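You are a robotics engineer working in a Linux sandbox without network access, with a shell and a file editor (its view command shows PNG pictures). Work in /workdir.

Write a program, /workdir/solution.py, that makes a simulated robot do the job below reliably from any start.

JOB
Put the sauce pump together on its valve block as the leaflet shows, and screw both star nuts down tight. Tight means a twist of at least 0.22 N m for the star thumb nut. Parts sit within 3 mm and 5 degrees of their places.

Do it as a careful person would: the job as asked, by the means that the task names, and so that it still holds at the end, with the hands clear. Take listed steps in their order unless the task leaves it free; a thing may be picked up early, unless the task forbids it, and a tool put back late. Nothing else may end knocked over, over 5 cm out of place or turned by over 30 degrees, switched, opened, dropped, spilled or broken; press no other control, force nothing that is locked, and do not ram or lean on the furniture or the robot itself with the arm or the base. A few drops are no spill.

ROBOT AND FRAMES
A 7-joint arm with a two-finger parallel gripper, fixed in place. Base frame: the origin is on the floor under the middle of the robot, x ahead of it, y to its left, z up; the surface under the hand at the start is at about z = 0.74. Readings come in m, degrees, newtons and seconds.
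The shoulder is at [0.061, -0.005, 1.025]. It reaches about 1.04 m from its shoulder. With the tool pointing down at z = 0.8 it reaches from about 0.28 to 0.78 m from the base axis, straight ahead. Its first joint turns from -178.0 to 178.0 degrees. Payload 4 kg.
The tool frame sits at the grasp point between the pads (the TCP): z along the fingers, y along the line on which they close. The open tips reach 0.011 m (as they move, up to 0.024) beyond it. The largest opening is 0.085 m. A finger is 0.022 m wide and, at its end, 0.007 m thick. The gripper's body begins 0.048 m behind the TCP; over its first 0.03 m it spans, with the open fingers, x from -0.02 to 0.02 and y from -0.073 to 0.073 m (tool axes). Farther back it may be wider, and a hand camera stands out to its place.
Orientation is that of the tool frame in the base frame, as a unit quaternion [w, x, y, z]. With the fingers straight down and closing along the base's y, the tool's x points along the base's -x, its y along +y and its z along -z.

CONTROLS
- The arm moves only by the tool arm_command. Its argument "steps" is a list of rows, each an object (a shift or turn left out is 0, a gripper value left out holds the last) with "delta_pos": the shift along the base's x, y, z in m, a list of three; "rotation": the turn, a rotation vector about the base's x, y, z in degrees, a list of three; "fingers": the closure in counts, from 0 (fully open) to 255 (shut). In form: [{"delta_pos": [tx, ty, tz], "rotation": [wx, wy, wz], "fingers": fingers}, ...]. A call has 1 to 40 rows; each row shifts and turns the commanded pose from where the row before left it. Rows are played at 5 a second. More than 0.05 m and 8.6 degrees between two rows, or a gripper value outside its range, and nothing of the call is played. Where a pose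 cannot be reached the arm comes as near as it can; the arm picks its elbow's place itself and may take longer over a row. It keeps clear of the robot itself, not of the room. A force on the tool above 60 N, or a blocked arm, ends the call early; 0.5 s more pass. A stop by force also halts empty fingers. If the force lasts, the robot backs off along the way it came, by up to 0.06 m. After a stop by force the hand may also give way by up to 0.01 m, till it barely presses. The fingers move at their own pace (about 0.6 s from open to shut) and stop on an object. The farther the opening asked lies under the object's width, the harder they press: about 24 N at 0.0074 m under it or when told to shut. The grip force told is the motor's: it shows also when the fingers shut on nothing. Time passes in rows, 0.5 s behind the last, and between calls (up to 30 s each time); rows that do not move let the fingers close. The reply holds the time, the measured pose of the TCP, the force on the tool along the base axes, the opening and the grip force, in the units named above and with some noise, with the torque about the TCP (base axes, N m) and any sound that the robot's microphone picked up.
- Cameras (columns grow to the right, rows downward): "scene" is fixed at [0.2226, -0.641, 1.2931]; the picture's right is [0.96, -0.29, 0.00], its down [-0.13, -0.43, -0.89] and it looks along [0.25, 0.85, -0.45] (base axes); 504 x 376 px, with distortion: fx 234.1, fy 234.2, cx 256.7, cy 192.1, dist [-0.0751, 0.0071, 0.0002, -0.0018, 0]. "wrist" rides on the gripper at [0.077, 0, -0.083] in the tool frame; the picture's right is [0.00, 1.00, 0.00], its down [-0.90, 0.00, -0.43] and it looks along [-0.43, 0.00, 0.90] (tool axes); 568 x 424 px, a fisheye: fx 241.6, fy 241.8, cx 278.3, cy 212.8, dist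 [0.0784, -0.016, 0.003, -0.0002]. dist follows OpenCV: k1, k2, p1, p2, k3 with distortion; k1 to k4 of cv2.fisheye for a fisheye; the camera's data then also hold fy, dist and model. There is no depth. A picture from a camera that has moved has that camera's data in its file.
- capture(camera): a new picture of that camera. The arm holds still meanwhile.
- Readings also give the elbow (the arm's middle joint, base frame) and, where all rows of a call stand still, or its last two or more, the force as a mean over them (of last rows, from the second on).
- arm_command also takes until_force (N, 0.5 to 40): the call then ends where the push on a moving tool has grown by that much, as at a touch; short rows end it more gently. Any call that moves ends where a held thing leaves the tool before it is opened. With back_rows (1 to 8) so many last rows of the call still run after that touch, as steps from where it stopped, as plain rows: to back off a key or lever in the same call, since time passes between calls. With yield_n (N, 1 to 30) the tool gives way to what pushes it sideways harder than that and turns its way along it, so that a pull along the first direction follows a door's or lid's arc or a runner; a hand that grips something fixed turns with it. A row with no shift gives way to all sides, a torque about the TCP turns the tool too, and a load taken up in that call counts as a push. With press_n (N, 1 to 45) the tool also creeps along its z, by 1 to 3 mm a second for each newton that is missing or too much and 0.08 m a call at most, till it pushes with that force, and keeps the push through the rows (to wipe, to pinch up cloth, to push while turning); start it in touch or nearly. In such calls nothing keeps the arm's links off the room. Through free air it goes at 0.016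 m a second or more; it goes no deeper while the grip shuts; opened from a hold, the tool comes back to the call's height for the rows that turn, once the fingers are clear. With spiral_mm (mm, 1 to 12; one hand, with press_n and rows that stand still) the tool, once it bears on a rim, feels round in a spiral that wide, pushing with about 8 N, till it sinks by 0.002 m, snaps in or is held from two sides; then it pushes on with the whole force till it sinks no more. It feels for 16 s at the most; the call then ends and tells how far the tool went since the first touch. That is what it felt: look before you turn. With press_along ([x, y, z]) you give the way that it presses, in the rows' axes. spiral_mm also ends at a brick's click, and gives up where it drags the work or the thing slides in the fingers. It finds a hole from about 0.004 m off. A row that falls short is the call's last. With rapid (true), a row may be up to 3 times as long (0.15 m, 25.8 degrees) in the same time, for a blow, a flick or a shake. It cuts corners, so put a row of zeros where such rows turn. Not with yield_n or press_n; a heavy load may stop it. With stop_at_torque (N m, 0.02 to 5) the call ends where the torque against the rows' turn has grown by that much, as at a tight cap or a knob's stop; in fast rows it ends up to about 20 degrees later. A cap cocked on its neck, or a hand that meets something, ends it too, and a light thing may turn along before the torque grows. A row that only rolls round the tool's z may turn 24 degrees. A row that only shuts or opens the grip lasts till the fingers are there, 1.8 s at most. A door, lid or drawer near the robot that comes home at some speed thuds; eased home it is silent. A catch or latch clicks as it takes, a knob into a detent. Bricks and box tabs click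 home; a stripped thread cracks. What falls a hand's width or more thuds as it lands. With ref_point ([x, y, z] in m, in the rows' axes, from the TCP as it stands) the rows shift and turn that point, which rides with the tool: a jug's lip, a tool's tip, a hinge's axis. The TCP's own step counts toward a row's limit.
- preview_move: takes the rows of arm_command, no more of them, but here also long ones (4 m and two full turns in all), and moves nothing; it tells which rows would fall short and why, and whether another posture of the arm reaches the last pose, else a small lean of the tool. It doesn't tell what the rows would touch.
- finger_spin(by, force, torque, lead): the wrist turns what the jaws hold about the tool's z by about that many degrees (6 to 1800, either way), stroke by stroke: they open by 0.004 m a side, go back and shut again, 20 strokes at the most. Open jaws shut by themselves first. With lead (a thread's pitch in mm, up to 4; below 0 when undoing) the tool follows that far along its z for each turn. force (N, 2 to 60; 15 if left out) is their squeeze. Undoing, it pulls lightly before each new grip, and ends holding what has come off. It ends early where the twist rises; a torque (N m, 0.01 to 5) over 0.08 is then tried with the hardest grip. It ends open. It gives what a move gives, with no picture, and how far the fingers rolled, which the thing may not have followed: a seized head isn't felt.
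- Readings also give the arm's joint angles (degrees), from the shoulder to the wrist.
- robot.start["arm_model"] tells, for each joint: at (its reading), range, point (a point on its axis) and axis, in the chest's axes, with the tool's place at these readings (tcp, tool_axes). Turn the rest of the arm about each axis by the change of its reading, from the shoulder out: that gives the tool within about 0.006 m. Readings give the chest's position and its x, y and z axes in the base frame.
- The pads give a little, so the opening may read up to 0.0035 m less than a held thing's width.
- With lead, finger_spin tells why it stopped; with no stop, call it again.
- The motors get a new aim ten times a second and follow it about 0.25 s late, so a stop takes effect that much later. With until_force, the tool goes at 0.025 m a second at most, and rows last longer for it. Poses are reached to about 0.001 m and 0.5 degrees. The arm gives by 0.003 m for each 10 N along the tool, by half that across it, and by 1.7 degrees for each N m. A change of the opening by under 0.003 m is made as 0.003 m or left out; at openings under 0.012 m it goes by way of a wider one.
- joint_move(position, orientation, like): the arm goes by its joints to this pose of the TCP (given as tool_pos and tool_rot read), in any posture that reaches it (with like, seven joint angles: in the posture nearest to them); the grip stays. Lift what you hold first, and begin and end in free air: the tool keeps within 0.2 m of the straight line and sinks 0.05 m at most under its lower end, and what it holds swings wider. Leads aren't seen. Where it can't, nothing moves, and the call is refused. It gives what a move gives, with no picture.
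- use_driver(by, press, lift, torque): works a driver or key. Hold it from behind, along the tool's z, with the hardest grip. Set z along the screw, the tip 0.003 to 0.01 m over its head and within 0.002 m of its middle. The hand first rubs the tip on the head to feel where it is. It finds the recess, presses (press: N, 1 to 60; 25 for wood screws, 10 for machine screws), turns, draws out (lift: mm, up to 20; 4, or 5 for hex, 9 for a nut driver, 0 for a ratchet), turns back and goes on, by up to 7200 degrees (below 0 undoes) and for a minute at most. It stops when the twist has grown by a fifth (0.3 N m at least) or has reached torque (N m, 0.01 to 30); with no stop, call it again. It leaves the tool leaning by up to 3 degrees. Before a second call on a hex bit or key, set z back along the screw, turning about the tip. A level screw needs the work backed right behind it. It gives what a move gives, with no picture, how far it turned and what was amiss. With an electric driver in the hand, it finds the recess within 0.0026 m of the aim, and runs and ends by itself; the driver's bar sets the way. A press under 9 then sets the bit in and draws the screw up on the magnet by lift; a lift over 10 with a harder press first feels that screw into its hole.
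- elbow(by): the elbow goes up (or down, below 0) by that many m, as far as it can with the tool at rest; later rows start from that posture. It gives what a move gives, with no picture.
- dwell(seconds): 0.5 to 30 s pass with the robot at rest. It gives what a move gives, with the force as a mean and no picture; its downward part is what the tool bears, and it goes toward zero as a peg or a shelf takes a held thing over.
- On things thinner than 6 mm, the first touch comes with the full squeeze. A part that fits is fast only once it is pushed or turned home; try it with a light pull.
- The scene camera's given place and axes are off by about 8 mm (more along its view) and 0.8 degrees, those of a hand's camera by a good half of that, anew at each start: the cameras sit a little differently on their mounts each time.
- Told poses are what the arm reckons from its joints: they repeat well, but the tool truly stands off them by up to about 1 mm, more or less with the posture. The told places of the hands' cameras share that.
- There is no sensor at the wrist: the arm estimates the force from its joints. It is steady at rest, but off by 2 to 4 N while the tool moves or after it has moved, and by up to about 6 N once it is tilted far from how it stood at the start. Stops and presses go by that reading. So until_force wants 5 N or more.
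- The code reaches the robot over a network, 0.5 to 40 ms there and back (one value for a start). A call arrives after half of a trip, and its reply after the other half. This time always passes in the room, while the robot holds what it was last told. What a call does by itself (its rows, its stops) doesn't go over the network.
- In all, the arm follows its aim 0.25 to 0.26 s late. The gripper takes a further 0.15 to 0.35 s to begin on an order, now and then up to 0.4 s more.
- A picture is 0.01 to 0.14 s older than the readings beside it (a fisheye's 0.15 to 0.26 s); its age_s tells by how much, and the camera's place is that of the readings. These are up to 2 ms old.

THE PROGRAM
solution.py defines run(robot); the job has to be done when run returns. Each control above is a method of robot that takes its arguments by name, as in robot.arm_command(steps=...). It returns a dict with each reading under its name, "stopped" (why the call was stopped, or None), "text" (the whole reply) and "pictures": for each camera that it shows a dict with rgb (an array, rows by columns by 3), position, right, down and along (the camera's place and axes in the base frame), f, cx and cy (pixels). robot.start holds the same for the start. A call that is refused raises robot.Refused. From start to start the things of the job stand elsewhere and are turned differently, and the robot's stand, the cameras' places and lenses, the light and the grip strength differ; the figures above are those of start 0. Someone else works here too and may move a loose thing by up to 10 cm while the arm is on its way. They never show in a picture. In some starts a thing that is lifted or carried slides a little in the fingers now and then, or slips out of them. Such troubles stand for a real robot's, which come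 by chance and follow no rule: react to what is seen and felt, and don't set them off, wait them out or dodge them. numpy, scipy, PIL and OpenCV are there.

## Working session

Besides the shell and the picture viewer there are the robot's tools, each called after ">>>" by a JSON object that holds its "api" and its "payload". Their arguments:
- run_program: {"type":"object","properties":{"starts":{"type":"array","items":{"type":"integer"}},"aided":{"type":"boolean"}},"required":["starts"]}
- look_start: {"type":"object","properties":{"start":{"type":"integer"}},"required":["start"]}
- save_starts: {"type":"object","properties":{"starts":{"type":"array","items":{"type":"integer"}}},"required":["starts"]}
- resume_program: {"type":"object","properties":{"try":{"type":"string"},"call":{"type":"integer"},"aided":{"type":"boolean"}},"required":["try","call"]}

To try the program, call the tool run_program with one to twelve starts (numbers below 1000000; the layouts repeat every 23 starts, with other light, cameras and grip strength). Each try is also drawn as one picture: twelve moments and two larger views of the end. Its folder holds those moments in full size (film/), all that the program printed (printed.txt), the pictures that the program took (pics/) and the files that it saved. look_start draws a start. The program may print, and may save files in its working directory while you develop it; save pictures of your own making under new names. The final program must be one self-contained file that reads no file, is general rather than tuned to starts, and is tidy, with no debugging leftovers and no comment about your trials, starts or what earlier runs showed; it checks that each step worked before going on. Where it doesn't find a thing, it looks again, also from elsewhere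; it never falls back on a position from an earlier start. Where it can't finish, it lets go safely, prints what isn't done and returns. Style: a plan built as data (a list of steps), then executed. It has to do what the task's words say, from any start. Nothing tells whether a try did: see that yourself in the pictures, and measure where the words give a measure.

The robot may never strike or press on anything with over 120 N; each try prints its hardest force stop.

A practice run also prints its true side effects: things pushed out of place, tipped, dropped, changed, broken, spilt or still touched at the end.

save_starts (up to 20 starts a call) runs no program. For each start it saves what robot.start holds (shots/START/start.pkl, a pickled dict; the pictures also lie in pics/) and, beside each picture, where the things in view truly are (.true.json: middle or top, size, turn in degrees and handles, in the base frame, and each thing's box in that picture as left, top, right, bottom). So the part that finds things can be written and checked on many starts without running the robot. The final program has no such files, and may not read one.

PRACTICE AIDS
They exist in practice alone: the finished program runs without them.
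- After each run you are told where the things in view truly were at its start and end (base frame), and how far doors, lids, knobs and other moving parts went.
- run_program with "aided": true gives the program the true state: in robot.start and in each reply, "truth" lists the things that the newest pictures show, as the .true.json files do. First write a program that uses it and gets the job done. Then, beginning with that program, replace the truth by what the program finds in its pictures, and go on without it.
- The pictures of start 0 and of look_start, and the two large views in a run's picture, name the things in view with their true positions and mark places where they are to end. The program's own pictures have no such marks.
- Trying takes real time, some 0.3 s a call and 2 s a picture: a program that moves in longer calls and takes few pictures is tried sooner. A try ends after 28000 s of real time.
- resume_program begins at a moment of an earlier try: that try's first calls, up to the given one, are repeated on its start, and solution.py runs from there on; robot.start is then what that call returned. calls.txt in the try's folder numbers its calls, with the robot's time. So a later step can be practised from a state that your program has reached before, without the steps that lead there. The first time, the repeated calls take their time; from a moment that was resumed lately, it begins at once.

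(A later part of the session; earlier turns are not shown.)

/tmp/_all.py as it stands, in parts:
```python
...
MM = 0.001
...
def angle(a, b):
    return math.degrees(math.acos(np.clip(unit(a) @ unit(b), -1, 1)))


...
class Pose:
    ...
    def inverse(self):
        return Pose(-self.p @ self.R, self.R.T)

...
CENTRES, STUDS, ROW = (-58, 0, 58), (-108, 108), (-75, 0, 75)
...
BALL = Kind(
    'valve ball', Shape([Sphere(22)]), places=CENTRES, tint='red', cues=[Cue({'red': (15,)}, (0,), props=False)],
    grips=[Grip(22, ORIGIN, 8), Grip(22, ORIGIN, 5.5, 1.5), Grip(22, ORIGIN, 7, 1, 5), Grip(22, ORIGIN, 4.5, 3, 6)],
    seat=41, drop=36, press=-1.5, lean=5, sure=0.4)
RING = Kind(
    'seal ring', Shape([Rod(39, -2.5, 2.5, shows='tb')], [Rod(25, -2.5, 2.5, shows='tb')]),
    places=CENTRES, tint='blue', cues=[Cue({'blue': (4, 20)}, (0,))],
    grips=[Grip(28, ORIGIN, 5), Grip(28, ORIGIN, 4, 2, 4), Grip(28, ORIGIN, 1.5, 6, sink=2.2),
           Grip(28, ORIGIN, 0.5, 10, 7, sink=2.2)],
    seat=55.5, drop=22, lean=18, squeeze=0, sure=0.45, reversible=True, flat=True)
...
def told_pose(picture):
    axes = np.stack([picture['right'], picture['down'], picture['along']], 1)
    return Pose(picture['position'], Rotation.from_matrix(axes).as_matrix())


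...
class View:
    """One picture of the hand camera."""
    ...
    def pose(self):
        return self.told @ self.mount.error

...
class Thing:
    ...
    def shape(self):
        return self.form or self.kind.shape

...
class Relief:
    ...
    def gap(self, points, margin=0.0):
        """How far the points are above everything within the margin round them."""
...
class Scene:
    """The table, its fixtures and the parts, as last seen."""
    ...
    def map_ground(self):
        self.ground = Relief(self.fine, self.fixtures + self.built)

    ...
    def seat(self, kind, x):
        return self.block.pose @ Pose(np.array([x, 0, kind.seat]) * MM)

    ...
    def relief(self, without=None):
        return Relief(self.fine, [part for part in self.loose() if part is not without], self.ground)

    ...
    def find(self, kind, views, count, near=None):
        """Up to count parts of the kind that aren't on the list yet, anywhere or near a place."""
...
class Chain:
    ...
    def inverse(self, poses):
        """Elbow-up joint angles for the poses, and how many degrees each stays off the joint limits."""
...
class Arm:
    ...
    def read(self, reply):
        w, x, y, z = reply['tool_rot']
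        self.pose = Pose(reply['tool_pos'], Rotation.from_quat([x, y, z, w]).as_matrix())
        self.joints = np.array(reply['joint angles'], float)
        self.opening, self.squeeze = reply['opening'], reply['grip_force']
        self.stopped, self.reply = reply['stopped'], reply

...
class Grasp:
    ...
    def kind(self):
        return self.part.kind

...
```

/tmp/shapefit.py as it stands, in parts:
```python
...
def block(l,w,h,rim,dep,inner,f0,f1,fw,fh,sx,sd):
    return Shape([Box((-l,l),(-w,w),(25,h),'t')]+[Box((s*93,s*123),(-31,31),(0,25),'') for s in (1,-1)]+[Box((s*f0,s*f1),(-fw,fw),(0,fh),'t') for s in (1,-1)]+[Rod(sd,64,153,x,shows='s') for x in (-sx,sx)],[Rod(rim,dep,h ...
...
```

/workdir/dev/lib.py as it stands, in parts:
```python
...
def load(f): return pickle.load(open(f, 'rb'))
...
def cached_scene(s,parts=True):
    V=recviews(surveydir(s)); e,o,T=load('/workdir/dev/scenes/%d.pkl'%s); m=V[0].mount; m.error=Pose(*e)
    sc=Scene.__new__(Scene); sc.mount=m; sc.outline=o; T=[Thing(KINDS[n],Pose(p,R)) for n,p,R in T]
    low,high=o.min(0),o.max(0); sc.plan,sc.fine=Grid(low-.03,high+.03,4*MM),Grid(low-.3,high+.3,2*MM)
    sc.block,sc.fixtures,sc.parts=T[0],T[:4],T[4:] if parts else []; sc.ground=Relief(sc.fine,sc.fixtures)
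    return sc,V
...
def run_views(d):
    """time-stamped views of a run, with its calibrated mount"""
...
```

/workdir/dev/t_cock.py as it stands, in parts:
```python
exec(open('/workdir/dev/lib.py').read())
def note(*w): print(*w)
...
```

View /workdir/view/a.png

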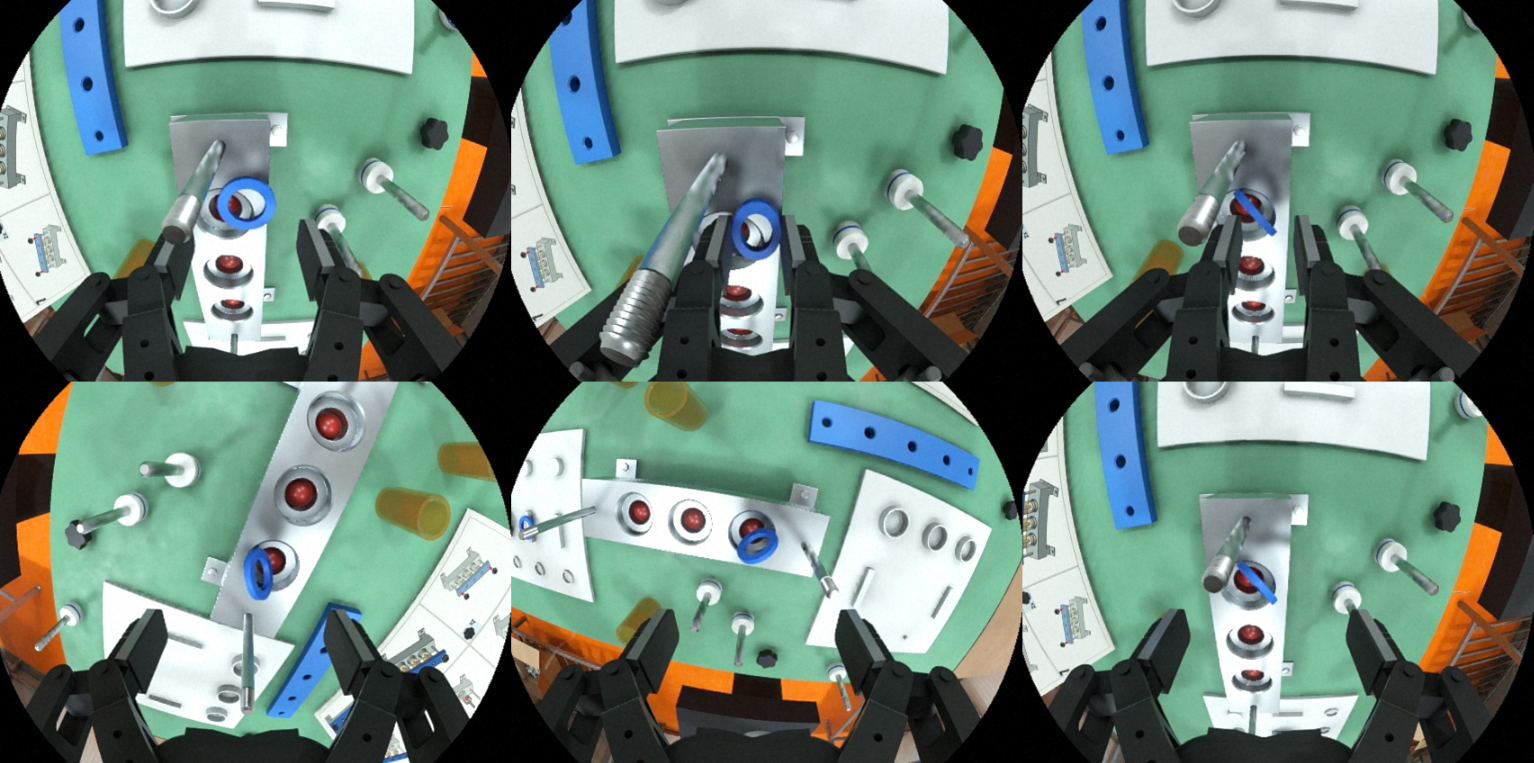

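```bash
cd /workdir && cat src/d_view.py | sed -n 1,75p; cat runs/046_start112/pics/117_wrist.json | head -c 700
```

```text
# ---------------------------------------------------------------- pictures

def ramp(x, zero, one):
    return np.clip((x - zero) / (one - zero), 0, 1)


def blur(image, sigma):
    return cv2.GaussianBlur(image, (0, 0), sigma)


def edge_field(image, faint):
    """Per pixel, the edge's doubled direction as a vector that saturates to length 1 above a faint slope."""
    gx, gy = (cv2.Scharr(image, -1, *order) / 32 for order in ((1, 0), (0, 1)))
    xx, yy, xy = ((a * b).mean(2) for a, b in ((gx, gx), (gy, gy), (gx, gy)))
    return np.dstack([xx - yy, 2 * xy]) / (xx + yy + faint**2)[..., None]


def doubled(normals):
    return np.stack([normals[..., 0]**2 - normals[..., 1]**2, 2 * normals[..., 0] * normals[..., 1]], -1)


def told_pose(picture):
    axes = np.stack([picture['right'], picture['down'], picture['along']], 1)
    return Pose(picture['position'], Rotation.from_matrix(axes).as_matrix())


class Mount:
    """Where the hand camera is told to sit on the tool, how far it is off that, and how it renders colours."""

    def __init__(self, told):
        self.told, self.error, self.gains = told, Pose(), np.ones(3, np.float32)

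    def balance(self, image):
        r, g, b = image.transpose(2, 0, 1)
        table = (g > 1.15 * r) & (g > 1.05 * b) & (b > 0.6 * g) & (g > 80)
        if table.mean() > 0.05:
            self.gains = np.float32([115, 175, 142]) / np.median(image[table], 0)
        return image * self.gains


class View:
    """One picture of the hand camera."""

    def __init__(self, picture, mount, tool, opening):
        self.rgb = np.ascontiguousarray(picture['rgb'][:, :, :3])
        self.smooth = mount.balance(blur(self.rgb.astype(np.float32), 0.6))
        self.mount, self.hand = mount, gripper(round(opening, 3))
        self.tool = Pose(tool.p, told_pose(picture).R @ mount.told.R.T)
        self.told = self.tool @ mount.told
        self.focal = np.array([picture['f'], picture.get('fy', picture['f'])])
        self.centre = np.array([picture['cx'], picture['cy']])
        self.size = np.array(self.rgb.shape[1::-1])
        self.lens = np.array(picture.get('dist', np.zeros(4)), float)[:4]
        self.fields = {}

    @property
    def pose(self):
        return self.told @ self.mount.error

    def bend(self, theta):
        t = theta * theta
        return theta * (1 + t * (self.lens[0] + t * (self.lens[1] + t * (self.lens[2] + t * self.lens[3]))))

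    def project(self, points):
        c = self.pose.into(points)
        off = np.maximum(np.hypot(c[..., 0], c[..., 1]), 1e-9)
        theta = np.minimum(np.arctan2(off, c[..., 2]), 1.6)
        return c[..., :2] * (self.bend(theta) / off)[..., None] * self.focal + self.centre

    def slopes(self, points):
        """Pixels per metre for shifts of the points along x, y and z."""
        pixels = self.project(points + 1e-5 * np.eye(4, 3)[:, None])
        return (pixels[:3] - pixels[3]) / 1e-5

    def rays(self, pixels):
{"position": [0.5668, 0.183, 0.9644], "right": [0.929, 0.3703, -0.0008], "down": [0.3345, -0.8382, 0.4306], "along": [0.1588, -0.4003, -0.9026], "f": 241.6, "cx": 278.3, "cy": 212.8, "fy": 241.8, "dist": [0.0784, -0.016, 0.003, -0.0002], "model": "fisheye", "age_s": 0.225}
```

```bash
cd /workdir && cat >> dev/lib.py <<'E'
def pic_views(d,base,calls,opening=0.0853):
    """views of a resumed try d (no rec.pkl) at the given call numbers, with the mount of the dev run base"""
    V=run_views(base); mount=V[0].mount
    fs=sorted(glob.glob(d+'/pics/*_wrist.png')); caps=[int(l.split()[0]) for l in open(d+'/calls.txt') if 'capture' in l][-len(fs):]
    out=[]
    for c in calls:
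        f=fs[caps.index(c)]; p=json.load(open(f[:-3]+'json')); p['rgb']=cv2.imread(f)[:,:,::-1]
        v=View(p,mount,told_pose(p)@mount.told.inverse(),opening); v.block=V[0].block; out.append(v)
    return out
E
cat > /tmp/t.py <<'E'
exec(open('/workdir/dev/lib.py').read())
W=pic_views('runs/046_start112','runs/042_start112',(140,142,144))
sc,_=cached_scene(23+112%23); sc.mount=W[0].mount; sc.block.pose=W[0].block
sc.parts=[Thing(BALL,sc.seat(BALL,x),0.7,seat=x) for x in CENTRES]+[p for p in sc.parts if p.kind is not BALL and not (p.kind is RING and p.pose.p[1]<0.42)]; sc.map_ground()
old=Scene.search
def s2(self,kind,cue,seed,views):
    r=old(self,kind,cue,seed,views); print('search',kind.name,list(cue.tilts),seed,'->',r.pose.p,round(angle(r.pose.axis,Z)),round(r.score,2),(self.relief().gap(r.pose.out(r.shape.core)) < -MM).mean()); return r
Scene.search=s2
f=sc.find(RING,W,1,np.array([.578,.102,.856])); print(f and f[0].score)
xs=np.array([sc.block.pose.out(np.array([x,0,0])*MM) for x in range(-84,-30,2)]); print((-sc.ground.gap(xs)*1000).round())
E
python3 /tmp/t.py
```

```text
search seal ring [0] [0.716 0.046 0.74 ] -> [0.7185 0.056  0.7425] 0 0.44 1.0
search seal ring [20, 40, 60, 80] [0.716 0.046 0.74 ] -> [0.721  0.0558 0.75  ] 21 0.3 0.6829268292682927
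search seal ring [0] [0.588 0.106 0.8  ] -> [0.5925 0.1085 0.8065] 0 0.28 0.0
search seal ring [20, 40, 60, 80] [0.588 0.106 0.8  ] -> [0.5885 0.0979 0.8229] 79 0.4 0.0
[]
[64. 64. 64. 64. 64. 64. 64. 64. 64. 64. 64. 64. 64. 64. 64. 64. 64. 64. 64. 64. 64. 64. 64. 64. 64. 64. 64.]
```

```bash
cd /workdir && python3 dev/final.py && wc solution.py && grep -n -i -E "DEV|note\(|truth|pickle|open\(|start [0-9]|run [0-9]|trial|TODO|print" solution.py; awk 'length>120' solution.py | head; cp solution.py dev/final_v2.py; md5sum solution.py
```

```text
unused def run
unused arg flanks eye
unused arg flanks step
unused arg edges step
unused arg edges step
undefined set()
2039 lines
  2038  12521 102382 solution.py
2026:            print(f'{step.what}: {trouble}')
2035:            print('Not done:', '; '.join(left.what for left in PLAN[number:] if left is not STAND_CLEAR))
2038:    print('The pump is put together and both nuts are tight.')
98ae1d5717c98b686001e5e04b01da9e  solution.py
```

```bash
cd /workdir && cat dev/test_survey.py | head -30; (time timeout 560 python3 dev/test_survey.py 23 27 30 35 43) 2>&1 | tail -12 | cut -c1-220
```

```text
# test_survey.py RUNDIR... : repeats the first survey of full runs offline
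exec(open('/workdir/dev/lib.py').read())
cv2.setNumThreads(1)
def first_views(d):
    V=[];mount=None;last=None;prev=None
    with open(d+'/rec.pkl','rb') as f:
        t1=float([l for l in open(d+'/log.txt') if ' after ' in l][0].split()[0])
        while True:
            name,kw,rep=pickle.load(f)
            if rep.get('time_s',0)>t1+0.3: break
            mount=mount or Mount(rpose(rep).inverse()@told_pose(rep['pictures']['wrist']))
            if 'tool_rot' in rep: last=rep
            if name=='capture':
                p=rep['pictures']['wrist']; p['rgb']=cv2.imdecode(p['rgb'],cv2.IMREAD_UNCHANGED)
                v=View(p,mount,rpose(last),last['opening']); v.truth=rep.get('truth'); v.again=prev=='capture'; V.append(v)
            prev=name
    close=V[-4:]; V=V[:-4]; k=[i for i,v in enumerate(V) if v.again]
    return (V[:k[0]] if k else V),close
if __name__=='__main__':
  for d in sys.argv[1:]:
    t0=time.time(); V,C=first_views(d); m=V[0].mount; T=alltruth(V+C)
    try: sc=Scene(V,m)
    except Trouble as e: print(d,e); continue
    line=' '.join('%.2f'%agreement(f,V,sc.fixtures)[0][0] for f in sc.fixtures); V=V+C; sc.calibrate(V); bad=''
    sc.complete(V)
    for kind in PARTS:
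        F=sc.loose([kind]); tt=[t for t in T if t['name']==kind.name]
        for f in F if tt else []:
            t=min(tt,key=lambda t:np.linalg.norm(t['centre']-f.pose.p)); e=(f.pose.p-t['centre'])*1000; dt=angle(f.pose.axis,Z)-t['tilt']
            if np.linalg.norm(e)>4 or (abs(dt)>4 and kind is not BALL): bad+='\n     %s at %s err %s tilt %.0f vs %d score %.2f'%(kind.name,f.pose.p.round(3),e.round(1),angle(f.pose.axis,Z),t['tilt'],f.score)
Traceback (most recent call last):
  File "/workdir/dev/test_survey.py", line 21, in <module>
    t0=time.time(); V,C=first_views(d); m=V[0].mount; T=alltruth(V+C)
                        ~~~~~~~~~~~^^^
  File "/workdir/dev/test_survey.py", line 6, in first_views
    with open(d+'/rec.pkl','rb') as f:
         ~~~~^^^^^^^^^^^^^^^^^^^
FileNotFoundError: [Errno 2] No such file or directory: '23/rec.pkl'

real	0m0.364s
user	0m0.502s
sys	0m0.021s
```

```bash
cd /workdir && (timeout 550 python3 dev/test_survey.py runs/029_start8[3-9] > /tmp/s1.txt 2>&1 & timeout 550 python3 dev/test_survey.py runs/030_start9[0-6] > /tmp/s2.txt 2>&1; wait); cut -c1-230 /tmp/s1.txt /tmp/s2.txt
```

```text
029_start83 0.78 0.74 0.80 0.97 bar 0.89 bal 0.76 rin 0.84 cyl 0.74 nut 0.67 pis 0.71 19s 
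029_start84 0.75 0.71 0.78 0.97 bar 0.88 bal 0.84 rin 0.82 cyl 0.65 nut 0.67 pis 0.61 15s 
029_start85 0.79 0.68 0.78 0.88 bar 0.91 bal 0.89 rin 0.82 cyl 0.67 nut 0.67 pis 0.59 21s 
029_start86 0.78 0.71 0.77 0.96 bar 0.89 bal 0.82 rin 0.79 cyl 0.74 nut 0.69 pis 0.64 11s 
029_start87 0.78 0.73 0.75 0.97 bar 0.88 bal 0.87 rin 0.82 cyl 0.72 nut 0.71 pis 0.69 13s 
029_start88 0.78 0.70 0.74 0.97 bar 0.91 bal 0.87 rin 0.81 cyl 0.66 nut 0.76 pis 0.53 23s 
029_start89 0.77 0.72 0.86 0.95 bar 0.92 bal 0.83 rin 0.84 cyl 0.77 nut 0.71 pis 0.74 12s 
030_start90 0.76 0.74 0.75 0.97 bar 0.88 bal 0.83 rin 0.82 cyl 0.68 nut 0.59 pis 0.47 28s 
030_start91 0.76 0.68 0.81 0.97 bar 0.90 bal 0.84 rin 0.81 cyl 0.63 nut 0.53 pis 0.52 24s 
030_start92 0.72 0.65 0.72 0.89 bar 0.89 bal 0.88 rin 0.80 cyl 0.69 nut 0.71 pis 0.73 13s 
030_start93 0.80 0.75 0.75 0.96 bar 0.88 bal 0.84 rin 0.84 cyl 0.62 nut 0.69 pis 0.54 25s 
030_start94 0.79 0.73 0.81 0.94 bar 0.85 bal 0.87 rin 0.83 cyl 0.77 nut 0.70 pis 0.76 12s 
030_start95 0.78 0.72 0.73 0.95 bar 0.85 bal 0.69 rin 0.81 cyl 0.75 nut 0.62 pis 0.69 14s 
030_start96 0.76 0.69 0.81 0.96 bar 0.83 bal 0.84 rin 0.79 cyl 0.73 nut 0.73 pis 0.57 23s 
     yoke bar at [ 0.624 -0.057  0.754] err [-0.1  0.9  2.7] tilt 3 vs 10 score 0.83
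```

>>> {"api": "run_program", "payload": {"starts": [119,120,121,122,123,124,125], "aided": false}}

```text
start 119: the program ran to its end; ended at 947 s after 375 calls; force stops 0; side effects: none; picture: runs/047_start119/film.png
truly, at the start (base frame, m): valve ball middle [0.365, 0.495, 0.751], turned 92.0 degrees; seal ring middle [0.621, 0.541, 0.76], turned 68.0 degrees; pump cylinder middle [0.739, 0.227, 0.775], turned -58.0 degrees; piston middle [0.392, -0.168, 0.751], turned -100.0 degrees; valve ball middle [0.381, 0.324, 0.751], turned -108.0 degrees; seal ring middle [0.593, 0.471, 0.76], turned 68.0 degrees; pump cylinder middle [0.495, 0.156, 0.775], turned -67.0 degrees; piston middle [0.719, -0.171, 0.792], turned 128.0 degrees; valve ball middle [0.455, 0.215, 0.751], turned -111.0 degrees; seal ring middle [0.564, 0.402, 0.76], turned 68.0 degrees; pump cylinder middle [0.502, 0.04, 0.775], turned -133.0 degrees; piston middle [0.408, -0.023, 0.784], turned -19.0 degrees; yoke bar middle [0.624, -0.058, 0.751], turned 171.0 degrees; star thumb nut middle [0.62, -0.245, 0.758], turned 172.0 degrees; star thumb nut middle [0.437, 0.131, 0.75], turned 83.0 degrees
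truly, at the end (base frame, m): pump cylinder middle [0.595, 0.178, 0.833], turned -43.0 degrees; piston middle [0.595, 0.179, 0.843], turned 27.0 degrees; pump cylinder middle [0.595, 0.063, 0.833], turned -81.0 degrees; piston middle [0.595, 0.122, 0.842], turned 160.0 degrees; pump cylinder middle [0.595, 0.121, 0.833], turned -134.0 degrees; piston middle [0.594, 0.063, 0.842], turned -3.0 degrees; yoke bar middle [0.595, 0.121, 0.875], turned 90.0 degrees; star thumb nut middle [0.595, 0.012, 0.892], turned 120.0 degrees; star thumb nut middle [0.595, 0.228, 0.892], turned 128.0 degrees; seal drain board middle [0.604, 0.467, 0.749], turned -112.0 degrees; leaflet middle [0.909, 0.13, 0.873], turned -87.0 degrees
The pump is put together and both nuts are tight.

start 120: the program ran to its end; ended at 859 s after 340 calls; force stops 0; side effects: none; picture: runs/047_start120/film.png
truly, at the start (base frame, m): valve ball middle [0.801, 0.438, 0.751], turned -139.0 degrees; seal ring middle [0.543, 0.445, 0.76], turned 90.0 degrees; pump cylinder middle [0.665, 0.398, 0.783], turned -16.0 degrees; piston middle [0.459, 0.128, 0.784], turned 159.0 degrees; valve ball middle [0.684, 0.187, 0.751], turned 81.0 degrees; seal ring middle [0.543, 0.37, 0.76], turned 90.0 degrees; pump cylinder middle [0.759, 0.203, 0.775], turned -147.0 degrees; piston middle [0.381, 0.011, 0.784], turned 67.0 degrees; valve ball middle [0.479, -0.019, 0.751], turned -139.0 degrees; seal ring middle [0.543, 0.295, 0.76], turned 90.0 degrees; pump cylinder middle [0.38, 0.401, 0.775], turned -125.0 degrees; piston middle [0.694, 0.133, 0.784], turned -121.0 degrees; yoke bar middle [0.55, -0.104, 0.752], turned -171.0 degrees; star thumb nut middle [0.449, -0.285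, 0.758], turned 148.0 degrees; star thumb nut middle [0.526, -0.386, 0.758], turned -79.0 degrees; seal drain board middle [0.555, 0.37, 0.749], turned -90.0 degrees
truly, at the end (base frame, m): pump cylinder middle [0.595, 0.071, 0.833], turned -75.0 degrees; piston middle [0.596, 0.013, 0.842], turned 143.0 degrees; pump cylinder middle [0.595, 0.128, 0.833], turned 122.0 degrees; piston middle [0.595, 0.129, 0.843], turned 67.0 degrees; pump cylinder middle [0.595, 0.013, 0.833], turned -170.0 degrees; piston middle [0.596, 0.071, 0.842], turned -121.0 degrees; yoke bar middle [0.595, 0.07, 0.875], turned -90.0 degrees; star thumb nut middle [0.595, 0.178, 0.892], turned -126.0 degrees; star thumb nut middle [0.595, -0.038, 0.892], turned -120.0 degrees; seal drain board middle [0.555, 0.37, 0.749], turned -90.0 degrees; leaflet middle [0.906, 0.132, 0.873], turned -91.0 degrees
The pump is put together and both nuts are tight.

start 121: the program ran to its end; ended at 960 s after 375 calls; force stops 0; side effects: none; picture: runs/047_start121/film.png
truly, at the start (base frame, m): valve ball middle [0.536, 0.155, 0.751], turned -136.0 degrees; seal ring middle [0.593, 0.495, 0.76], turned 90.0 degrees; pump cylinder middle [0.426, 0.294, 0.775], turned 122.0 degrees; piston middle [0.458, -0.193, 0.792], turned -34.0 degrees; valve ball middle [0.603, 0.125, 0.751], turned -95.0 degrees; seal ring middle [0.593, 0.42, 0.76], turned 90.0 degrees; pump cylinder middle [0.779, 0.412, 0.775], turned -170.0 degrees; piston middle [0.738, 0.043, 0.784], turned 22.0 degrees; valve ball middle [0.586, 0.602, 0.751], turned 22.0 degrees; seal ring middle [0.593, 0.345, 0.76], turned 90.0 degrees; pump cylinder middle [0.738, 0.144, 0.775], turned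 -53.0 degrees; piston middle [0.543, 0.007, 0.751], turned 21.0 degrees; yoke bar middle [0.551, -0.267, 0.763], turned -94.0 degrees; star thumb nut middle [0.736, -0.022, 0.75], turned -166.0 degrees; star thumb nut middle [0.694, -0.223, 0.758], turned -93.0 degrees
truly, at the end (base frame, m): pump cylinder middle [0.645, 0.063, 0.833], turned 77.0 degrees; piston middle [0.645, 0.063, 0.843], turned -4.0 degrees; pump cylinder middle [0.646, 0.178, 0.833], turned -109.0 degrees; piston middle [0.645, 0.121, 0.842], turned 37.0 degrees; pump cylinder middle [0.645, 0.121, 0.833], turned -53.0 degrees; piston middle [0.646, 0.177, 0.842], turned -78.0 degrees; yoke bar middle [0.645, 0.12, 0.875], turned -90.0 degrees; star thumb nut middle [0.645, 0.228, 0.892], turned -150.0 degrees; star thumb nut middle [0.645, 0.012, 0.892], turned -154.0 degrees; seal drain board middle [0.605, 0.42, 0.749], turned -90.0 degrees; leaflet middle [0.914, 0.133, 0.873], turned -82.0 degrees
The pump is put together and both nuts are tight.

start 122: the program ran to its end; ended at 969 s after 389 calls; force stops 0; side effects: none; picture: runs/047_start122/film.png
truly, at the start (base frame, m): valve ball middle [0.723, -0.394, 0.751], turned -179.0 degrees; seal ring middle [0.59, -0.447, 0.76], turned 7.0 degrees; pump cylinder middle [0.576, -0.265, 0.76], turned 174.0 degrees; piston middle [0.174, -0.56, 0.784], turned 166.0 degrees; valve ball middle [0.474, -0.415, 0.759], turned 173.0 degrees; seal ring middle [0.515, -0.455, 0.76], turned 7.0 degrees; pump cylinder middle [0.374, -0.476, 0.779], turned 108.0 degrees; piston middle [-0.179, -0.655, 0.784], turned 139.0 degrees; valve ball middle [0.336, -0.383, 0.751], turned -120.0 degrees; seal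 ring middle [0.441, -0.464, 0.76], turned 7.0 degrees; pump cylinder middle [0.441, -0.655, 0.759], turned 9.0 degrees; piston middle [-0.185, -0.271, 0.784], turned 54.0 degrees; yoke bar middle [0.147, -0.346, 0.751], turned -175.0 degrees; star thumb nut middle [0.079, -0.583, 0.75], turned 102.0 degrees; star thumb nut middle [0.131, -0.432, 0.75], turned -77.0 degrees
truly, at the end (base frame, m): pump cylinder middle [0.278, -0.495, 0.833], turned 88.0 degrees; piston middle [0.278, -0.495, 0.843], turned -179.0 degrees; pump cylinder middle [0.163, -0.495, 0.833], turned 117.0 degrees; piston middle [0.221, -0.494, 0.842], turned -177.0 degrees; pump cylinder middle [0.22, -0.494, 0.833], turned 148.0 degrees; piston middle [0.162, -0.495, 0.842], turned 113.0 degrees; yoke bar middle [0.22, -0.495, 0.875], turned 180.0 degrees; star thumb nut middle [0.112, -0.495, 0.892], turned 30.0 degrees; star thumb nut middle [0.328, -0.495, 0.892], turned -145.0 degrees; seal drain board middle [0.517, -0.467, 0.749], turned -173.0 degrees; leaflet middle [0.157, -0.788, 0.873], turned -179.0 degrees
The pump is put together and both nuts are tight.

start 123: the program ran to its end; ended at 879 s after 349 calls; force stops 0; side effects: none; picture: runs/047_start123/film.png
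truly, at the start (base frame, m): valve ball middle [0.429, 0.188, 0.751], turned -100.0 degrees; seal ring middle [0.493, 0.545, 0.76], turned 90.0 degrees; pump cylinder middle [0.562, 0.666, 0.775], turned 29.0 degrees; piston middle [0.377, 0.212, 0.784], turned 42.0 degrees; seal ring middle [0.493, 0.47, 0.76], turned 90.0 degrees; pump cylinder middle [0.747, 0.5, 0.775], turned -52.0 degrees; piston middle [0.485, -0.083, 0.792], turned -33.0 degrees; valve ball middle [0.691, 0.248, 0.751], turned 137.0 degrees; seal ring middle [0.493, 0.395, 0.76], turned 90.0 degrees; pump cylinder middle [0.341, 0.341, 0.775], turned -80.0 degrees; piston middle [0.68, -0.013, 0.784], turned 37.0 degrees; yoke bar middle [0.385, -0.233, 0.762], turned 163.0 degrees; star thumb nut middle [0.679, 0.133, 0.75], turned -157.0 degrees; star thumb nut middle [0.351, 0.028, 0.75], turned 179.0 degrees; seal drain board middle [0.505, 0.47, 0.749], turned -90.0 degrees
truly, at the end (base frame, m): pump cylinder middle [0.545, 0.17, 0.833], turned -60.0 degrees; piston middle [0.544, 0.228, 0.842], turned 27.0 degrees; pump cylinder middle [0.545, 0.228, 0.833], turned 24.0 degrees; piston middle [0.545, 0.171, 0.842], turned -3.0 degrees; pump cylinder middle [0.545, 0.112, 0.833], turned -110.0 degrees; piston middle [0.545, 0.112, 0.842], turned 52.0 degrees; yoke bar middle [0.545, 0.17, 0.875], turned -90.0 degrees; star thumb nut middle [0.545, 0.062, 0.892], turned 155.0 degrees; star thumb nut middle [0.545, 0.278, 0.892], turned -150.0 degrees; seal drain board middle [0.505, 0.47, 0.749], turned -90.0 degrees; leaflet middle [0.835, 0.17, 0.873], turned -93.0 degrees
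The pump is put together and both nuts are tight.

start 124: the program ran to its end; ended at 1171 s after 495 calls; force stops 0; side effects: none; picture: runs/047_start124/film.png
truly, at the start (base frame, m): valve ball middle [0.309, 0.279, 0.751], turned 47.0 degrees; seal ring middle [0.211, 0.557, 0.76], turned 135.0 degrees; pump cylinder middle [0.12, 0.425, 0.775], turned -16.0 degrees; piston middle [0.705, -0.054, 0.792], turned 156.0 degrees; valve ball middle [0.41, 0.714, 0.751], turned -129.0 degrees; seal ring middle [0.264, 0.504, 0.76], turned 135.0 degrees; pump cylinder middle [0.541, 0.416, 0.775], turned 19.0 degrees; piston middle [0.389, 0.249, 0.784], turned 23.0 degrees; valve ball middle [0.5, 0.505, 0.751], turned 29.0 degrees; seal ring middle [0.317, 0.451, 0.76], turned 135.0 degrees; pump cylinder middle [0.191, 0.635, 0.775], turned 90.0 degrees; piston middle [0.55, 0.058, 0.792], turned -124.0 degrees; yoke bar middle [0.641, 0.281, 0.759], turned -49.0 degrees; star thumb nut middle [0.828, 0.305, 0.75], turned 102.0 degrees; star thumb nut middle [0.894, 0.044, 0.75], turned -162.0 degrees; seal drain board middle [0.272, 0.513, 0.749], turned -45.0 degrees
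truly, at the end (base frame, m): piston middle [0.512, 0.33, 0.842], turned -158.0 degrees; piston middle [0.471, 0.369, 0.843], turned 29.0 degrees; piston middle [0.553, 0.289, 0.842], turned -94.0 degrees; yoke bar middle [0.513, 0.329, 0.875], turned -45.0 degrees; star thumb nut middle [0.589, 0.252, 0.892], turned 39.0 degrees; star thumb nut middle [0.436, 0.405, 0.892], turned -37.0 degrees; seal drain board middle [0.272, 0.513, 0.749], turned -45.0 degrees; leaflet middle [0.693, 0.574, 0.873], turned -45.0 degrees
fit the pump cylinder at -58 mm along the block: the pump cylinder left the fingers
fit the piston at -58 mm along the block: the piston is no longer where it was
fit the piston at 0 mm along the block: the piston is no longer where it was
fit the piston at 0 mm along the block: the piston left the fingers
fit the piston at 58 mm along the block: the piston left the fingers
fit the yoke bar at 0 mm along the block: no yoke bar lay so that the hand could take it
The pump is put together and both nuts are tight.

start 125: the program ran to its end; ended at 890 s after 354 calls; force stops 0; side effects: none; picture: runs/047_start125/film.png
truly, at the start (base frame, m): valve ball middle [0.581, 0.502, 0.751], turned -12.0 degrees; seal ring middle [0.677, 0.409, 0.76], turned 91.0 degrees; pump cylinder middle [0.457, 0.436, 0.775], turned -56.0 degrees; piston middle [0.787, -0.104, 0.784], turned -66.0 degrees; valve ball middle [0.503, 0.037, 0.751], turned -16.0 degrees; seal ring middle [0.678, 0.334, 0.76], turned 91.0 degrees; pump cylinder middle [0.751, 0.105, 0.775], turned -31.0 degrees; piston middle [0.423, -0.035, 0.784], turned -88.0 degrees; valve ball middle [0.491, 0.369, 0.751], turned -140.0 degrees; seal ring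 middle [0.68, 0.259, 0.76], turned 91.0 degrees; pump cylinder middle [0.571, 0.007, 0.775], turned 28.0 degrees; piston middle [0.505, -0.109, 0.792], turned 35.0 degrees; yoke bar middle [0.6, -0.171, 0.764], turned -78.0 degrees; star thumb nut middle [0.769, -0.162, 0.75], turned -5.0 degrees; star thumb nut middle [0.425, -0.174, 0.75], turned 26.0 degrees
truly, at the end (base frame, m): pump cylinder middle [0.644, 0.011, 0.833], turned -103.0 degrees; piston middle [0.644, 0.128, 0.843], turned -36.0 degrees; pump cylinder middle [0.646, 0.069, 0.833], turned -45.0 degrees; piston middle [0.646, 0.069, 0.842], turned -74.0 degrees; pump cylinder middle [0.644, 0.128, 0.833], turned 59.0 degrees; piston middle [0.644, 0.011, 0.842], turned 50.0 degrees; yoke bar middle [0.646, 0.07, 0.875], turned -90.0 degrees; star thumb nut middle [0.645, 0.178, 0.892], turned 64.0 degrees; star thumb nut middle [0.645, -0.038, 0.892], turned -30.0 degrees; seal drain board middle [0.69, 0.334, 0.749], turned -89.0 degrees; leaflet middle [0.938, 0.026, 0.873], turned -90.0 degrees
The pump is put together and both nuts are tight.
```

View /workdir/runs/047_start124/film.png

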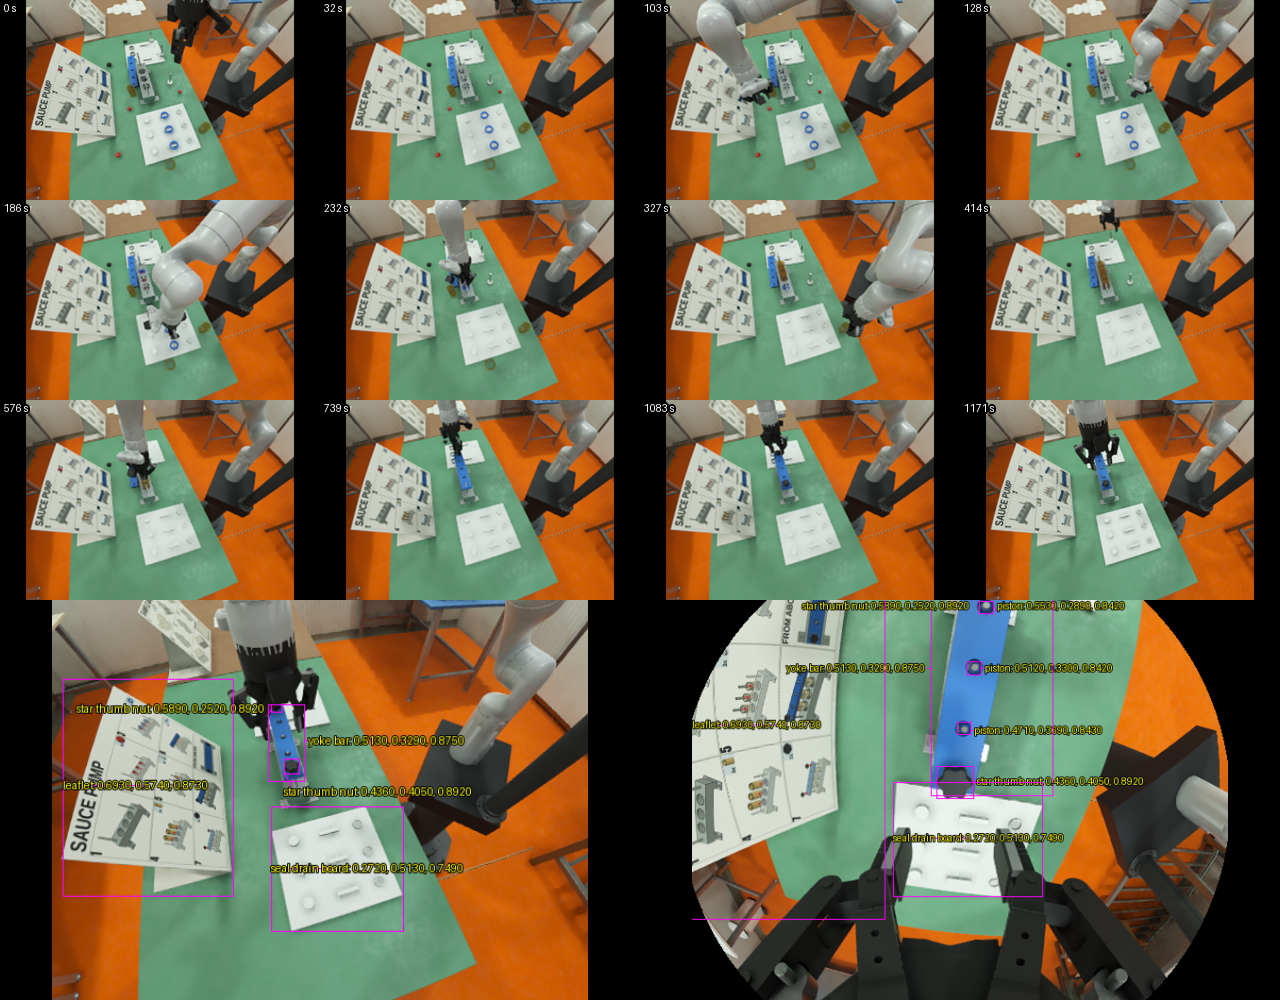

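```bash
cd /workdir; ls runs/047_start124/pics | tail -3; ls runs/047_start124/film
```

```text
538_wrist.png
544_wrist.json
544_wrist.png
00_0s.png
01_32s.png
02_103s.png
03_128s.png
04_186s.png
05_232s.png
06_327s.png
07_414s.png
08_576s.png
09_739s.png
10_1083s.png
11_1171s.png
```

>>> {"api": "run_program", "payload": {"starts": [126,127,128,129,130,131,132], "aided": false}}

```text
start 126: the program ran to its end; ended at 1038 s after 427 calls; force stops 0; side effects: none; picture: runs/048_start126/film.png
truly, at the start (base frame, m): valve ball middle [0.519, 0.574, 0.751], turned -96.0 degrees; seal ring middle [0.543, 0.495, 0.76], turned 90.0 degrees; pump cylinder middle [0.534, 0.099, 0.775], turned -170.0 degrees; piston middle [0.4, 0.049, 0.784], turned -116.0 degrees; valve ball middle [0.471, 0.018, 0.751], turned -90.0 degrees; seal ring middle [0.543, 0.42, 0.76], turned 90.0 degrees; pump cylinder middle [0.746, 0.52, 0.775], turned 64.0 degrees; piston middle [0.378, -0.165, 0.784], turned 12.0 degrees; valve ball middle [0.436, 0.386, 0.759], turned 126.0 degrees; seal ring middle [0.543, 0.345, 0.76], turned 90.0 degrees; pump cylinder middle [0.738, 0.255, 0.76], turned -162.0 degrees; piston middle [0.597, -0.392, 0.751], turned 0.0 degrees; yoke bar middle [0.54, -0.18, 0.765], turned -90.0 degrees; star thumb nut middle [0.679, 0.179, 0.75], turned 27.0 degrees; star thumb nut middle [0.76, -0.223, 0.75], turned -21.0 degrees; seal drain board middle [0.555, 0.42, 0.749], turned -90.0 degrees
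truly, at the end (base frame, m): pump cylinder middle [0.596, 0.062, 0.833], turned 145.0 degrees; piston middle [0.595, 0.121, 0.842], turned -116.0 degrees; pump cylinder middle [0.595, 0.121, 0.833], turned 4.0 degrees; piston middle [0.596, 0.062, 0.842], turned 42.0 degrees; pump cylinder middle [0.596, 0.179, 0.833], turned 166.0 degrees; piston middle [0.596, 0.179, 0.843], turned 11.0 degrees; yoke bar middle [0.596, 0.12, 0.875], turned -90.0 degrees; star thumb nut middle [0.595, 0.012, 0.892], turned -93.0 degrees; star thumb nut middle [0.595, 0.228, 0.892], turned 57.0 degrees; leaflet middle [0.858, 0.194, 0.873], turned -97.0 degrees; seal drain board middle [0.555, 0.42, 0.749], turned -90.0 degrees
truly, parts that move: white mailer left inner wall turns from 90 (shut) to 0 (open) degrees: 0 at the start, 0 to 0 on the way, 0 at the end
The pump is put together and both nuts are tight.

start 127: the program ran to its end; ended at 1263 s after 498 calls; force stops 0; side effects: none; picture: runs/048_start127/film.png
truly, at the start (base frame, m): seal ring middle [0.52, 0.49, 0.76], turned 74.0 degrees; pump cylinder middle [0.636, 0.075, 0.775], turned 67.0 degrees; piston middle [0.652, -0.035, 0.784], turned 148.0 degrees; valve ball middle [0.452, 0.471, 0.759], turned 11.0 degrees; seal ring middle [0.499, 0.418, 0.76], turned 74.0 degrees; pump cylinder middle [0.573, 0.586, 0.759], turned -20.0 degrees; piston middle [0.405, -0.247, 0.792], turned -173.0 degrees; seal ring middle [0.479, 0.346, 0.76], turned 74.0 degrees; pump cylinder middle [0.428, 0.21, 0.775], turned -119.0 degrees; piston middle [0.497, -0.036, 0.758], turned 172.0 degrees; yoke bar middle [0.401, 0.061, 0.747], turned 134.0 degrees; star thumb nut middle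 [0.574, -0.388, 0.755], turned 0.0 degrees; star thumb nut middle [0.332, -0.225, 0.75], turned -124.0 degrees; seal drain board middle [0.511, 0.415, 0.749], turned -106.0 degrees
truly, at the end (base frame, m): pump cylinder middle [0.544, 0.07, 0.833], turned 68.0 degrees; piston middle [0.544, 0.012, 0.842], turned 148.0 degrees; pump cylinder middle [0.545, 0.127, 0.833], turned 15.0 degrees; piston middle [0.544, 0.07, 0.842], turned -127.0 degrees; pump cylinder middle [0.544, 0.012, 0.833], turned -148.0 degrees; piston middle [0.545, 0.127, 0.842], turned 164.0 degrees; yoke bar middle [0.546, 0.07, 0.875], turned -90.0 degrees; star thumb nut middle [0.545, 0.178, 0.892], turned -15.0 degrees; star thumb nut middle [0.545, -0.038, 0.892], turned -164.0 degrees; seal drain board middle [0.511, 0.415, 0.749], turned -106.0 degrees; leaflet middle [0.834, -0.016, 0.873], turned -94.0 degrees
fit the yoke bar at 0 mm along the block: no yoke bar lay so that the hand could take it
The pump is put together and both nuts are tight.

start 128: the program ran to its end; ended at 946 s after 386 calls; force stops 0; side effects: none; picture: runs/048_start128/film.png
truly, at the start (base frame, m): valve ball middle [0.116, 0.604, 0.751], turned -26.0 degrees; seal ring middle [0.256, 0.63, 0.76], turned 134.0 degrees; pump cylinder middle [0.556, 0.407, 0.775], turned -110.0 degrees; piston middle [0.72, 0.24, 0.792], turned -43.0 degrees; valve ball middle [0.491, 0.503, 0.751], turned -170.0 degrees; seal ring middle [0.308, 0.576, 0.76], turned 134.0 degrees; pump cylinder middle [0.308, 0.736, 0.783], turned 132.0 degrees; piston middle [0.828, 0.206, 0.792], turned 48.0 degrees; valve ball middle [0.338, 0.369, 0.751], turned -66.0 degrees; seal ring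 middle [0.36, 0.522, 0.76], turned 134.0 degrees; pump cylinder middle [0.402, 0.249, 0.775], turned -53.0 degrees; piston middle [0.722, 0.082, 0.792], turned -38.0 degrees; yoke bar middle [0.81, -0.012, 0.753], turned -162.0 degrees; star thumb nut middle [0.438, 0.298, 0.75], turned 152.0 degrees; star thumb nut middle [0.473, 0.255, 0.75], turned -47.0 degrees; seal drain board middle [0.317, 0.584, 0.749], turned -46.0 degrees
truly, at the end (base frame, m): pump cylinder middle [0.554, 0.287, 0.833], turned -126.0 degrees; piston middle [0.514, 0.328, 0.842], turned -28.0 degrees; pump cylinder middle [0.471, 0.369, 0.833], turned 27.0 degrees; piston middle [0.472, 0.369, 0.842], turned 33.0 degrees; pump cylinder middle [0.513, 0.328, 0.833], turned -69.0 degrees; piston middle [0.554, 0.287, 0.842], turned -8.0 degrees; yoke bar middle [0.513, 0.329, 0.875], turned -45.0 degrees; star thumb nut middle [0.436, 0.405, 0.892], turned -165.0 degrees; star thumb nut middle [0.589, 0.252, 0.892], turned -135.0 degrees; seal drain board middle [0.317, 0.584, 0.749], turned -46.0 degrees; leaflet middle [0.758, 0.547, 0.873], turned -44.0 degrees
fit the pump cylinder at 0 mm along the block: the pump cylinder is no longer where it was
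The pump is put together and both nuts are tight.

start 129: the program ran to its end; ended at 882 s after 358 calls; force stops 0; side effects: none; picture: runs/048_start129/film.png
truly, at the start (base frame, m): valve ball middle [0.405, 0.715, 0.751], turned -92.0 degrees; seal ring middle [0.211, 0.557, 0.76], turned 135.0 degrees; pump cylinder middle [0.162, 0.381, 0.775], turned -2.0 degrees; piston middle [0.573, -0.021, 0.784], turned 179.0 degrees; valve ball middle [0.26, 0.32, 0.751], turned 139.0 degrees; seal ring middle [0.264, 0.504, 0.76], turned 135.0 degrees; pump cylinder middle [0.337, 0.332, 0.775], turned 92.0 degrees; piston middle [0.554, 0.189, 0.784], turned 173.0 degrees; valve ball middle [0.308, 0.546, 0.759], turned -96.0 degrees; seal ring middle [0.317, 0.451, 0.76], turned 135.0 degrees; pump cylinder middle [0.542, 0.404, 0.775], turned -94.0 degrees; piston middle [0.595, 0.329, 0.784], turned 116.0 degrees; yoke bar middle [0.797, -0.038, 0.758], turned -90.0 degrees; star thumb nut middle [0.672, 0.315, 0.75], turned -106.0 degrees; star thumb nut middle [0.421, 0.233, 0.75], turned -125.0 degrees; piston drain board middle [0.697, 0.088, 0.75], turned -45.0 degrees
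truly, at the end (base frame, m): piston middle [0.555, 0.287, 0.842], turned -151.0 degrees; piston middle [0.514, 0.329, 0.842], turned -172.0 degrees; piston middle [0.473, 0.37, 0.842], turned 130.0 degrees; yoke bar middle [0.513, 0.329, 0.875], turned -45.0 degrees; star thumb nut middle [0.589, 0.252, 0.892], turned 178.0 degrees; star thumb nut middle [0.436, 0.405, 0.892], turned -92.0 degrees; seal drain board middle [0.272, 0.513, 0.749], turned -45.0 degrees; leaflet middle [0.694, 0.573, 0.873], turned -41.0 degrees
The pump is put together and both nuts are tight.

start 130: the program ran to its end; ended at 986 s after 394 calls; force stops 0; side effects: none; picture: runs/048_start130/film.png
truly, at the start (base frame, m): valve ball middle [0.431, 0.158, 0.751], turned -157.0 degrees; seal ring middle [0.591, 0.301, 0.76], turned 89.0 degrees; pump cylinder middle [0.637, 0.07, 0.775], turned 22.0 degrees; piston middle [0.597, -0.041, 0.784], turned -88.0 degrees; valve ball middle [0.459, 0.074, 0.751], turned 4.0 degrees; seal ring middle [0.59, 0.226, 0.76], turned 89.0 degrees; pump cylinder middle [0.552, 0.033, 0.775], turned 106.0 degrees; piston middle [0.756, -0.235, 0.751], turned -67.0 degrees; valve ball middle [0.776, 0.275, 0.751], turned 115.0 degrees; seal ring middle [0.59, 0.151, 0.76], turned 89.0 degrees; pump cylinder middle [0.424, 0.318, 0.775], turned -97.0 degrees; piston middle [0.542, -0.257, 0.792], turned -154.0 degrees; yoke bar middle [0.473, -0.49, 0.758], turned 50.0 degrees; star thumb nut middle [0.46, -0.103, 0.75], turned -68.0 degrees; star thumb nut middle [0.676, -0.477, 0.758], turned -80.0 degrees
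truly, at the end (base frame, m): pump cylinder middle [0.646, -0.022, 0.833], turned 9.0 degrees; piston middle [0.645, -0.08, 0.842], turned -90.0 degrees; pump cylinder middle [0.645, -0.08, 0.833], turned 89.0 degrees; piston middle [0.646, -0.022, 0.843], turned -54.0 degrees; pump cylinder middle [0.645, -0.138, 0.833], turned -156.0 degrees; piston middle [0.645, -0.139, 0.842], turned -140.0 degrees; yoke bar middle [0.645, -0.08, 0.875], turned 90.0 degrees; star thumb nut middle [0.645, -0.188, 0.892], turned -153.0 degrees; star thumb nut middle [0.645, 0.028, 0.892], turned -58.0 degrees; seal drain board middle [0.602, 0.226, 0.749], turned -91.0 degrees; leaflet middle [0.917, -0.169, 0.873], turned -94.0 degrees
The pump is put together and both nuts are tight.

start 131: the program ran to its end; ended at 918 s after 375 calls; force stops 0; side effects: none; picture: runs/048_start131/film.png
truly, at the start (base frame, m): valve ball middle [0.605, 0.402, 0.751], turned -31.0 degrees; seal ring middle [0.39, 0.596, 0.76], turned 93.0 degrees; pump cylinder middle [0.452, 0.693, 0.759], turned -178.0 degrees; piston middle [0.429, -0.026, 0.792], turned 41.0 degrees; valve ball middle [0.584, 0.271, 0.751], turned 70.0 degrees; seal ring middle [0.394, 0.521, 0.76], turned 93.0 degrees; pump cylinder middle [0.305, 0.324, 0.775], turned 164.0 degrees; piston middle [0.715, -0.187, 0.784], turned -46.0 degrees; valve ball middle [0.419, 0.274, 0.751], turned 54.0 degrees; seal ring middle [0.398, 0.446, 0.76], turned 93.0 degrees; pump cylinder middle [0.285, 0.553, 0.783], turned -18.0 degrees; piston middle [0.649, 0.092, 0.784], turned -116.0 degrees; yoke bar middle [0.351, 0.153, 0.751], turned -88.0 degrees; star thumb nut middle [0.634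, -0.113, 0.75], turned 167.0 degrees; star thumb nut middle [0.278, -0.088, 0.75], turned -98.0 degrees
truly, at the end (base frame, m): pump cylinder middle [0.494, 0.277, 0.833], turned -74.0 degrees; piston middle [0.494, 0.22, 0.842], turned 71.0 degrees; pump cylinder middle [0.494, 0.22, 0.833], turned 135.0 degrees; piston middle [0.494, 0.277, 0.843], turned 14.0 degrees; pump cylinder middle [0.494, 0.162, 0.833], turned -63.0 degrees; piston middle [0.495, 0.162, 0.842], turned -100.0 degrees; yoke bar middle [0.495, 0.22, 0.875], turned -90.0 degrees; star thumb nut middle [0.495, 0.112, 0.892], turned 118.0 degrees; star thumb nut middle [0.495, 0.328, 0.892], turned -75.0 degrees; seal drain board middle [0.406, 0.522, 0.749], turned -87.0 degrees; leaflet middle [0.792, 0.182, 0.873], turned -89.0 degrees
The pump is put together and both nuts are tight.

start 132: the program ran to its end; ended at 909 s after 365 calls; force stops 0; side effects: none; picture: runs/048_start132/film.png
truly, at the start (base frame, m): valve ball middle [0.392, 0.534, 0.751], turned -170.0 degrees; seal ring middle [0.569, 0.459, 0.76], turned 87.0 degrees; pump cylinder middle [0.392, 0.39, 0.759], turned 87.0 degrees; piston middle [0.6, -0.088, 0.792], turned -119.0 degrees; valve ball middle [0.674, 0.581, 0.751], turned -37.0 degrees; seal ring middle [0.565, 0.385, 0.76], turned 87.0 degrees; pump cylinder middle [0.498, 0.617, 0.775], turned -145.0 degrees; piston middle [0.439, -0.024, 0.784], turned 170.0 degrees; valve ball middle [0.381, 0.055, 0.751], turned 132.0 degrees; seal ring middle [0.562, 0.31, 0.76], turned 87.0 degrees; pump cylinder middle [0.391, 0.478, 0.775], turned -59.0 degrees; piston middle [0.655, -0.034, 0.784], turned 90.0 degrees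; yoke bar middle [0.603, -0.303, 0.765], turned -82.0 degrees; star thumb nut middle [0.441, -0.128, 0.75], turned -164.0 degrees; star thumb nut middle [0.496, 0.068, 0.75], turned 52.0 degrees; piston drain board middle [0.632, -0.212, 0.75], turned -83.0 degrees
truly, at the end (base frame, m): pump cylinder middle [0.596, 0.178, 0.833], turned 122.0 degrees; piston middle [0.596, 0.063, 0.842], turned -105.0 degrees; pump cylinder middle [0.595, 0.121, 0.833], turned 170.0 degrees; piston middle [0.595, 0.121, 0.842], turned -175.0 degrees; pump cylinder middle [0.596, 0.063, 0.833], turned -104.0 degrees; piston middle [0.596, 0.178, 0.843], turned 105.0 degrees; yoke bar middle [0.595, 0.12, 0.875], turned -90.0 degrees; star thumb nut middle [0.595, 0.228, 0.892], turned -101.0 degrees; star thumb nut middle [0.595, 0.012, 0.892], turned -31.0 degrees; seal drain board middle [0.577, 0.384, 0.749], turned -93.0 degrees; leaflet middle [0.881, 0.236, 0.873], turned -84.0 degrees
fit the pump cylinder at 0 mm along the block: the pump cylinder is no longer where it was
The pump is put together and both nuts are tight.
```

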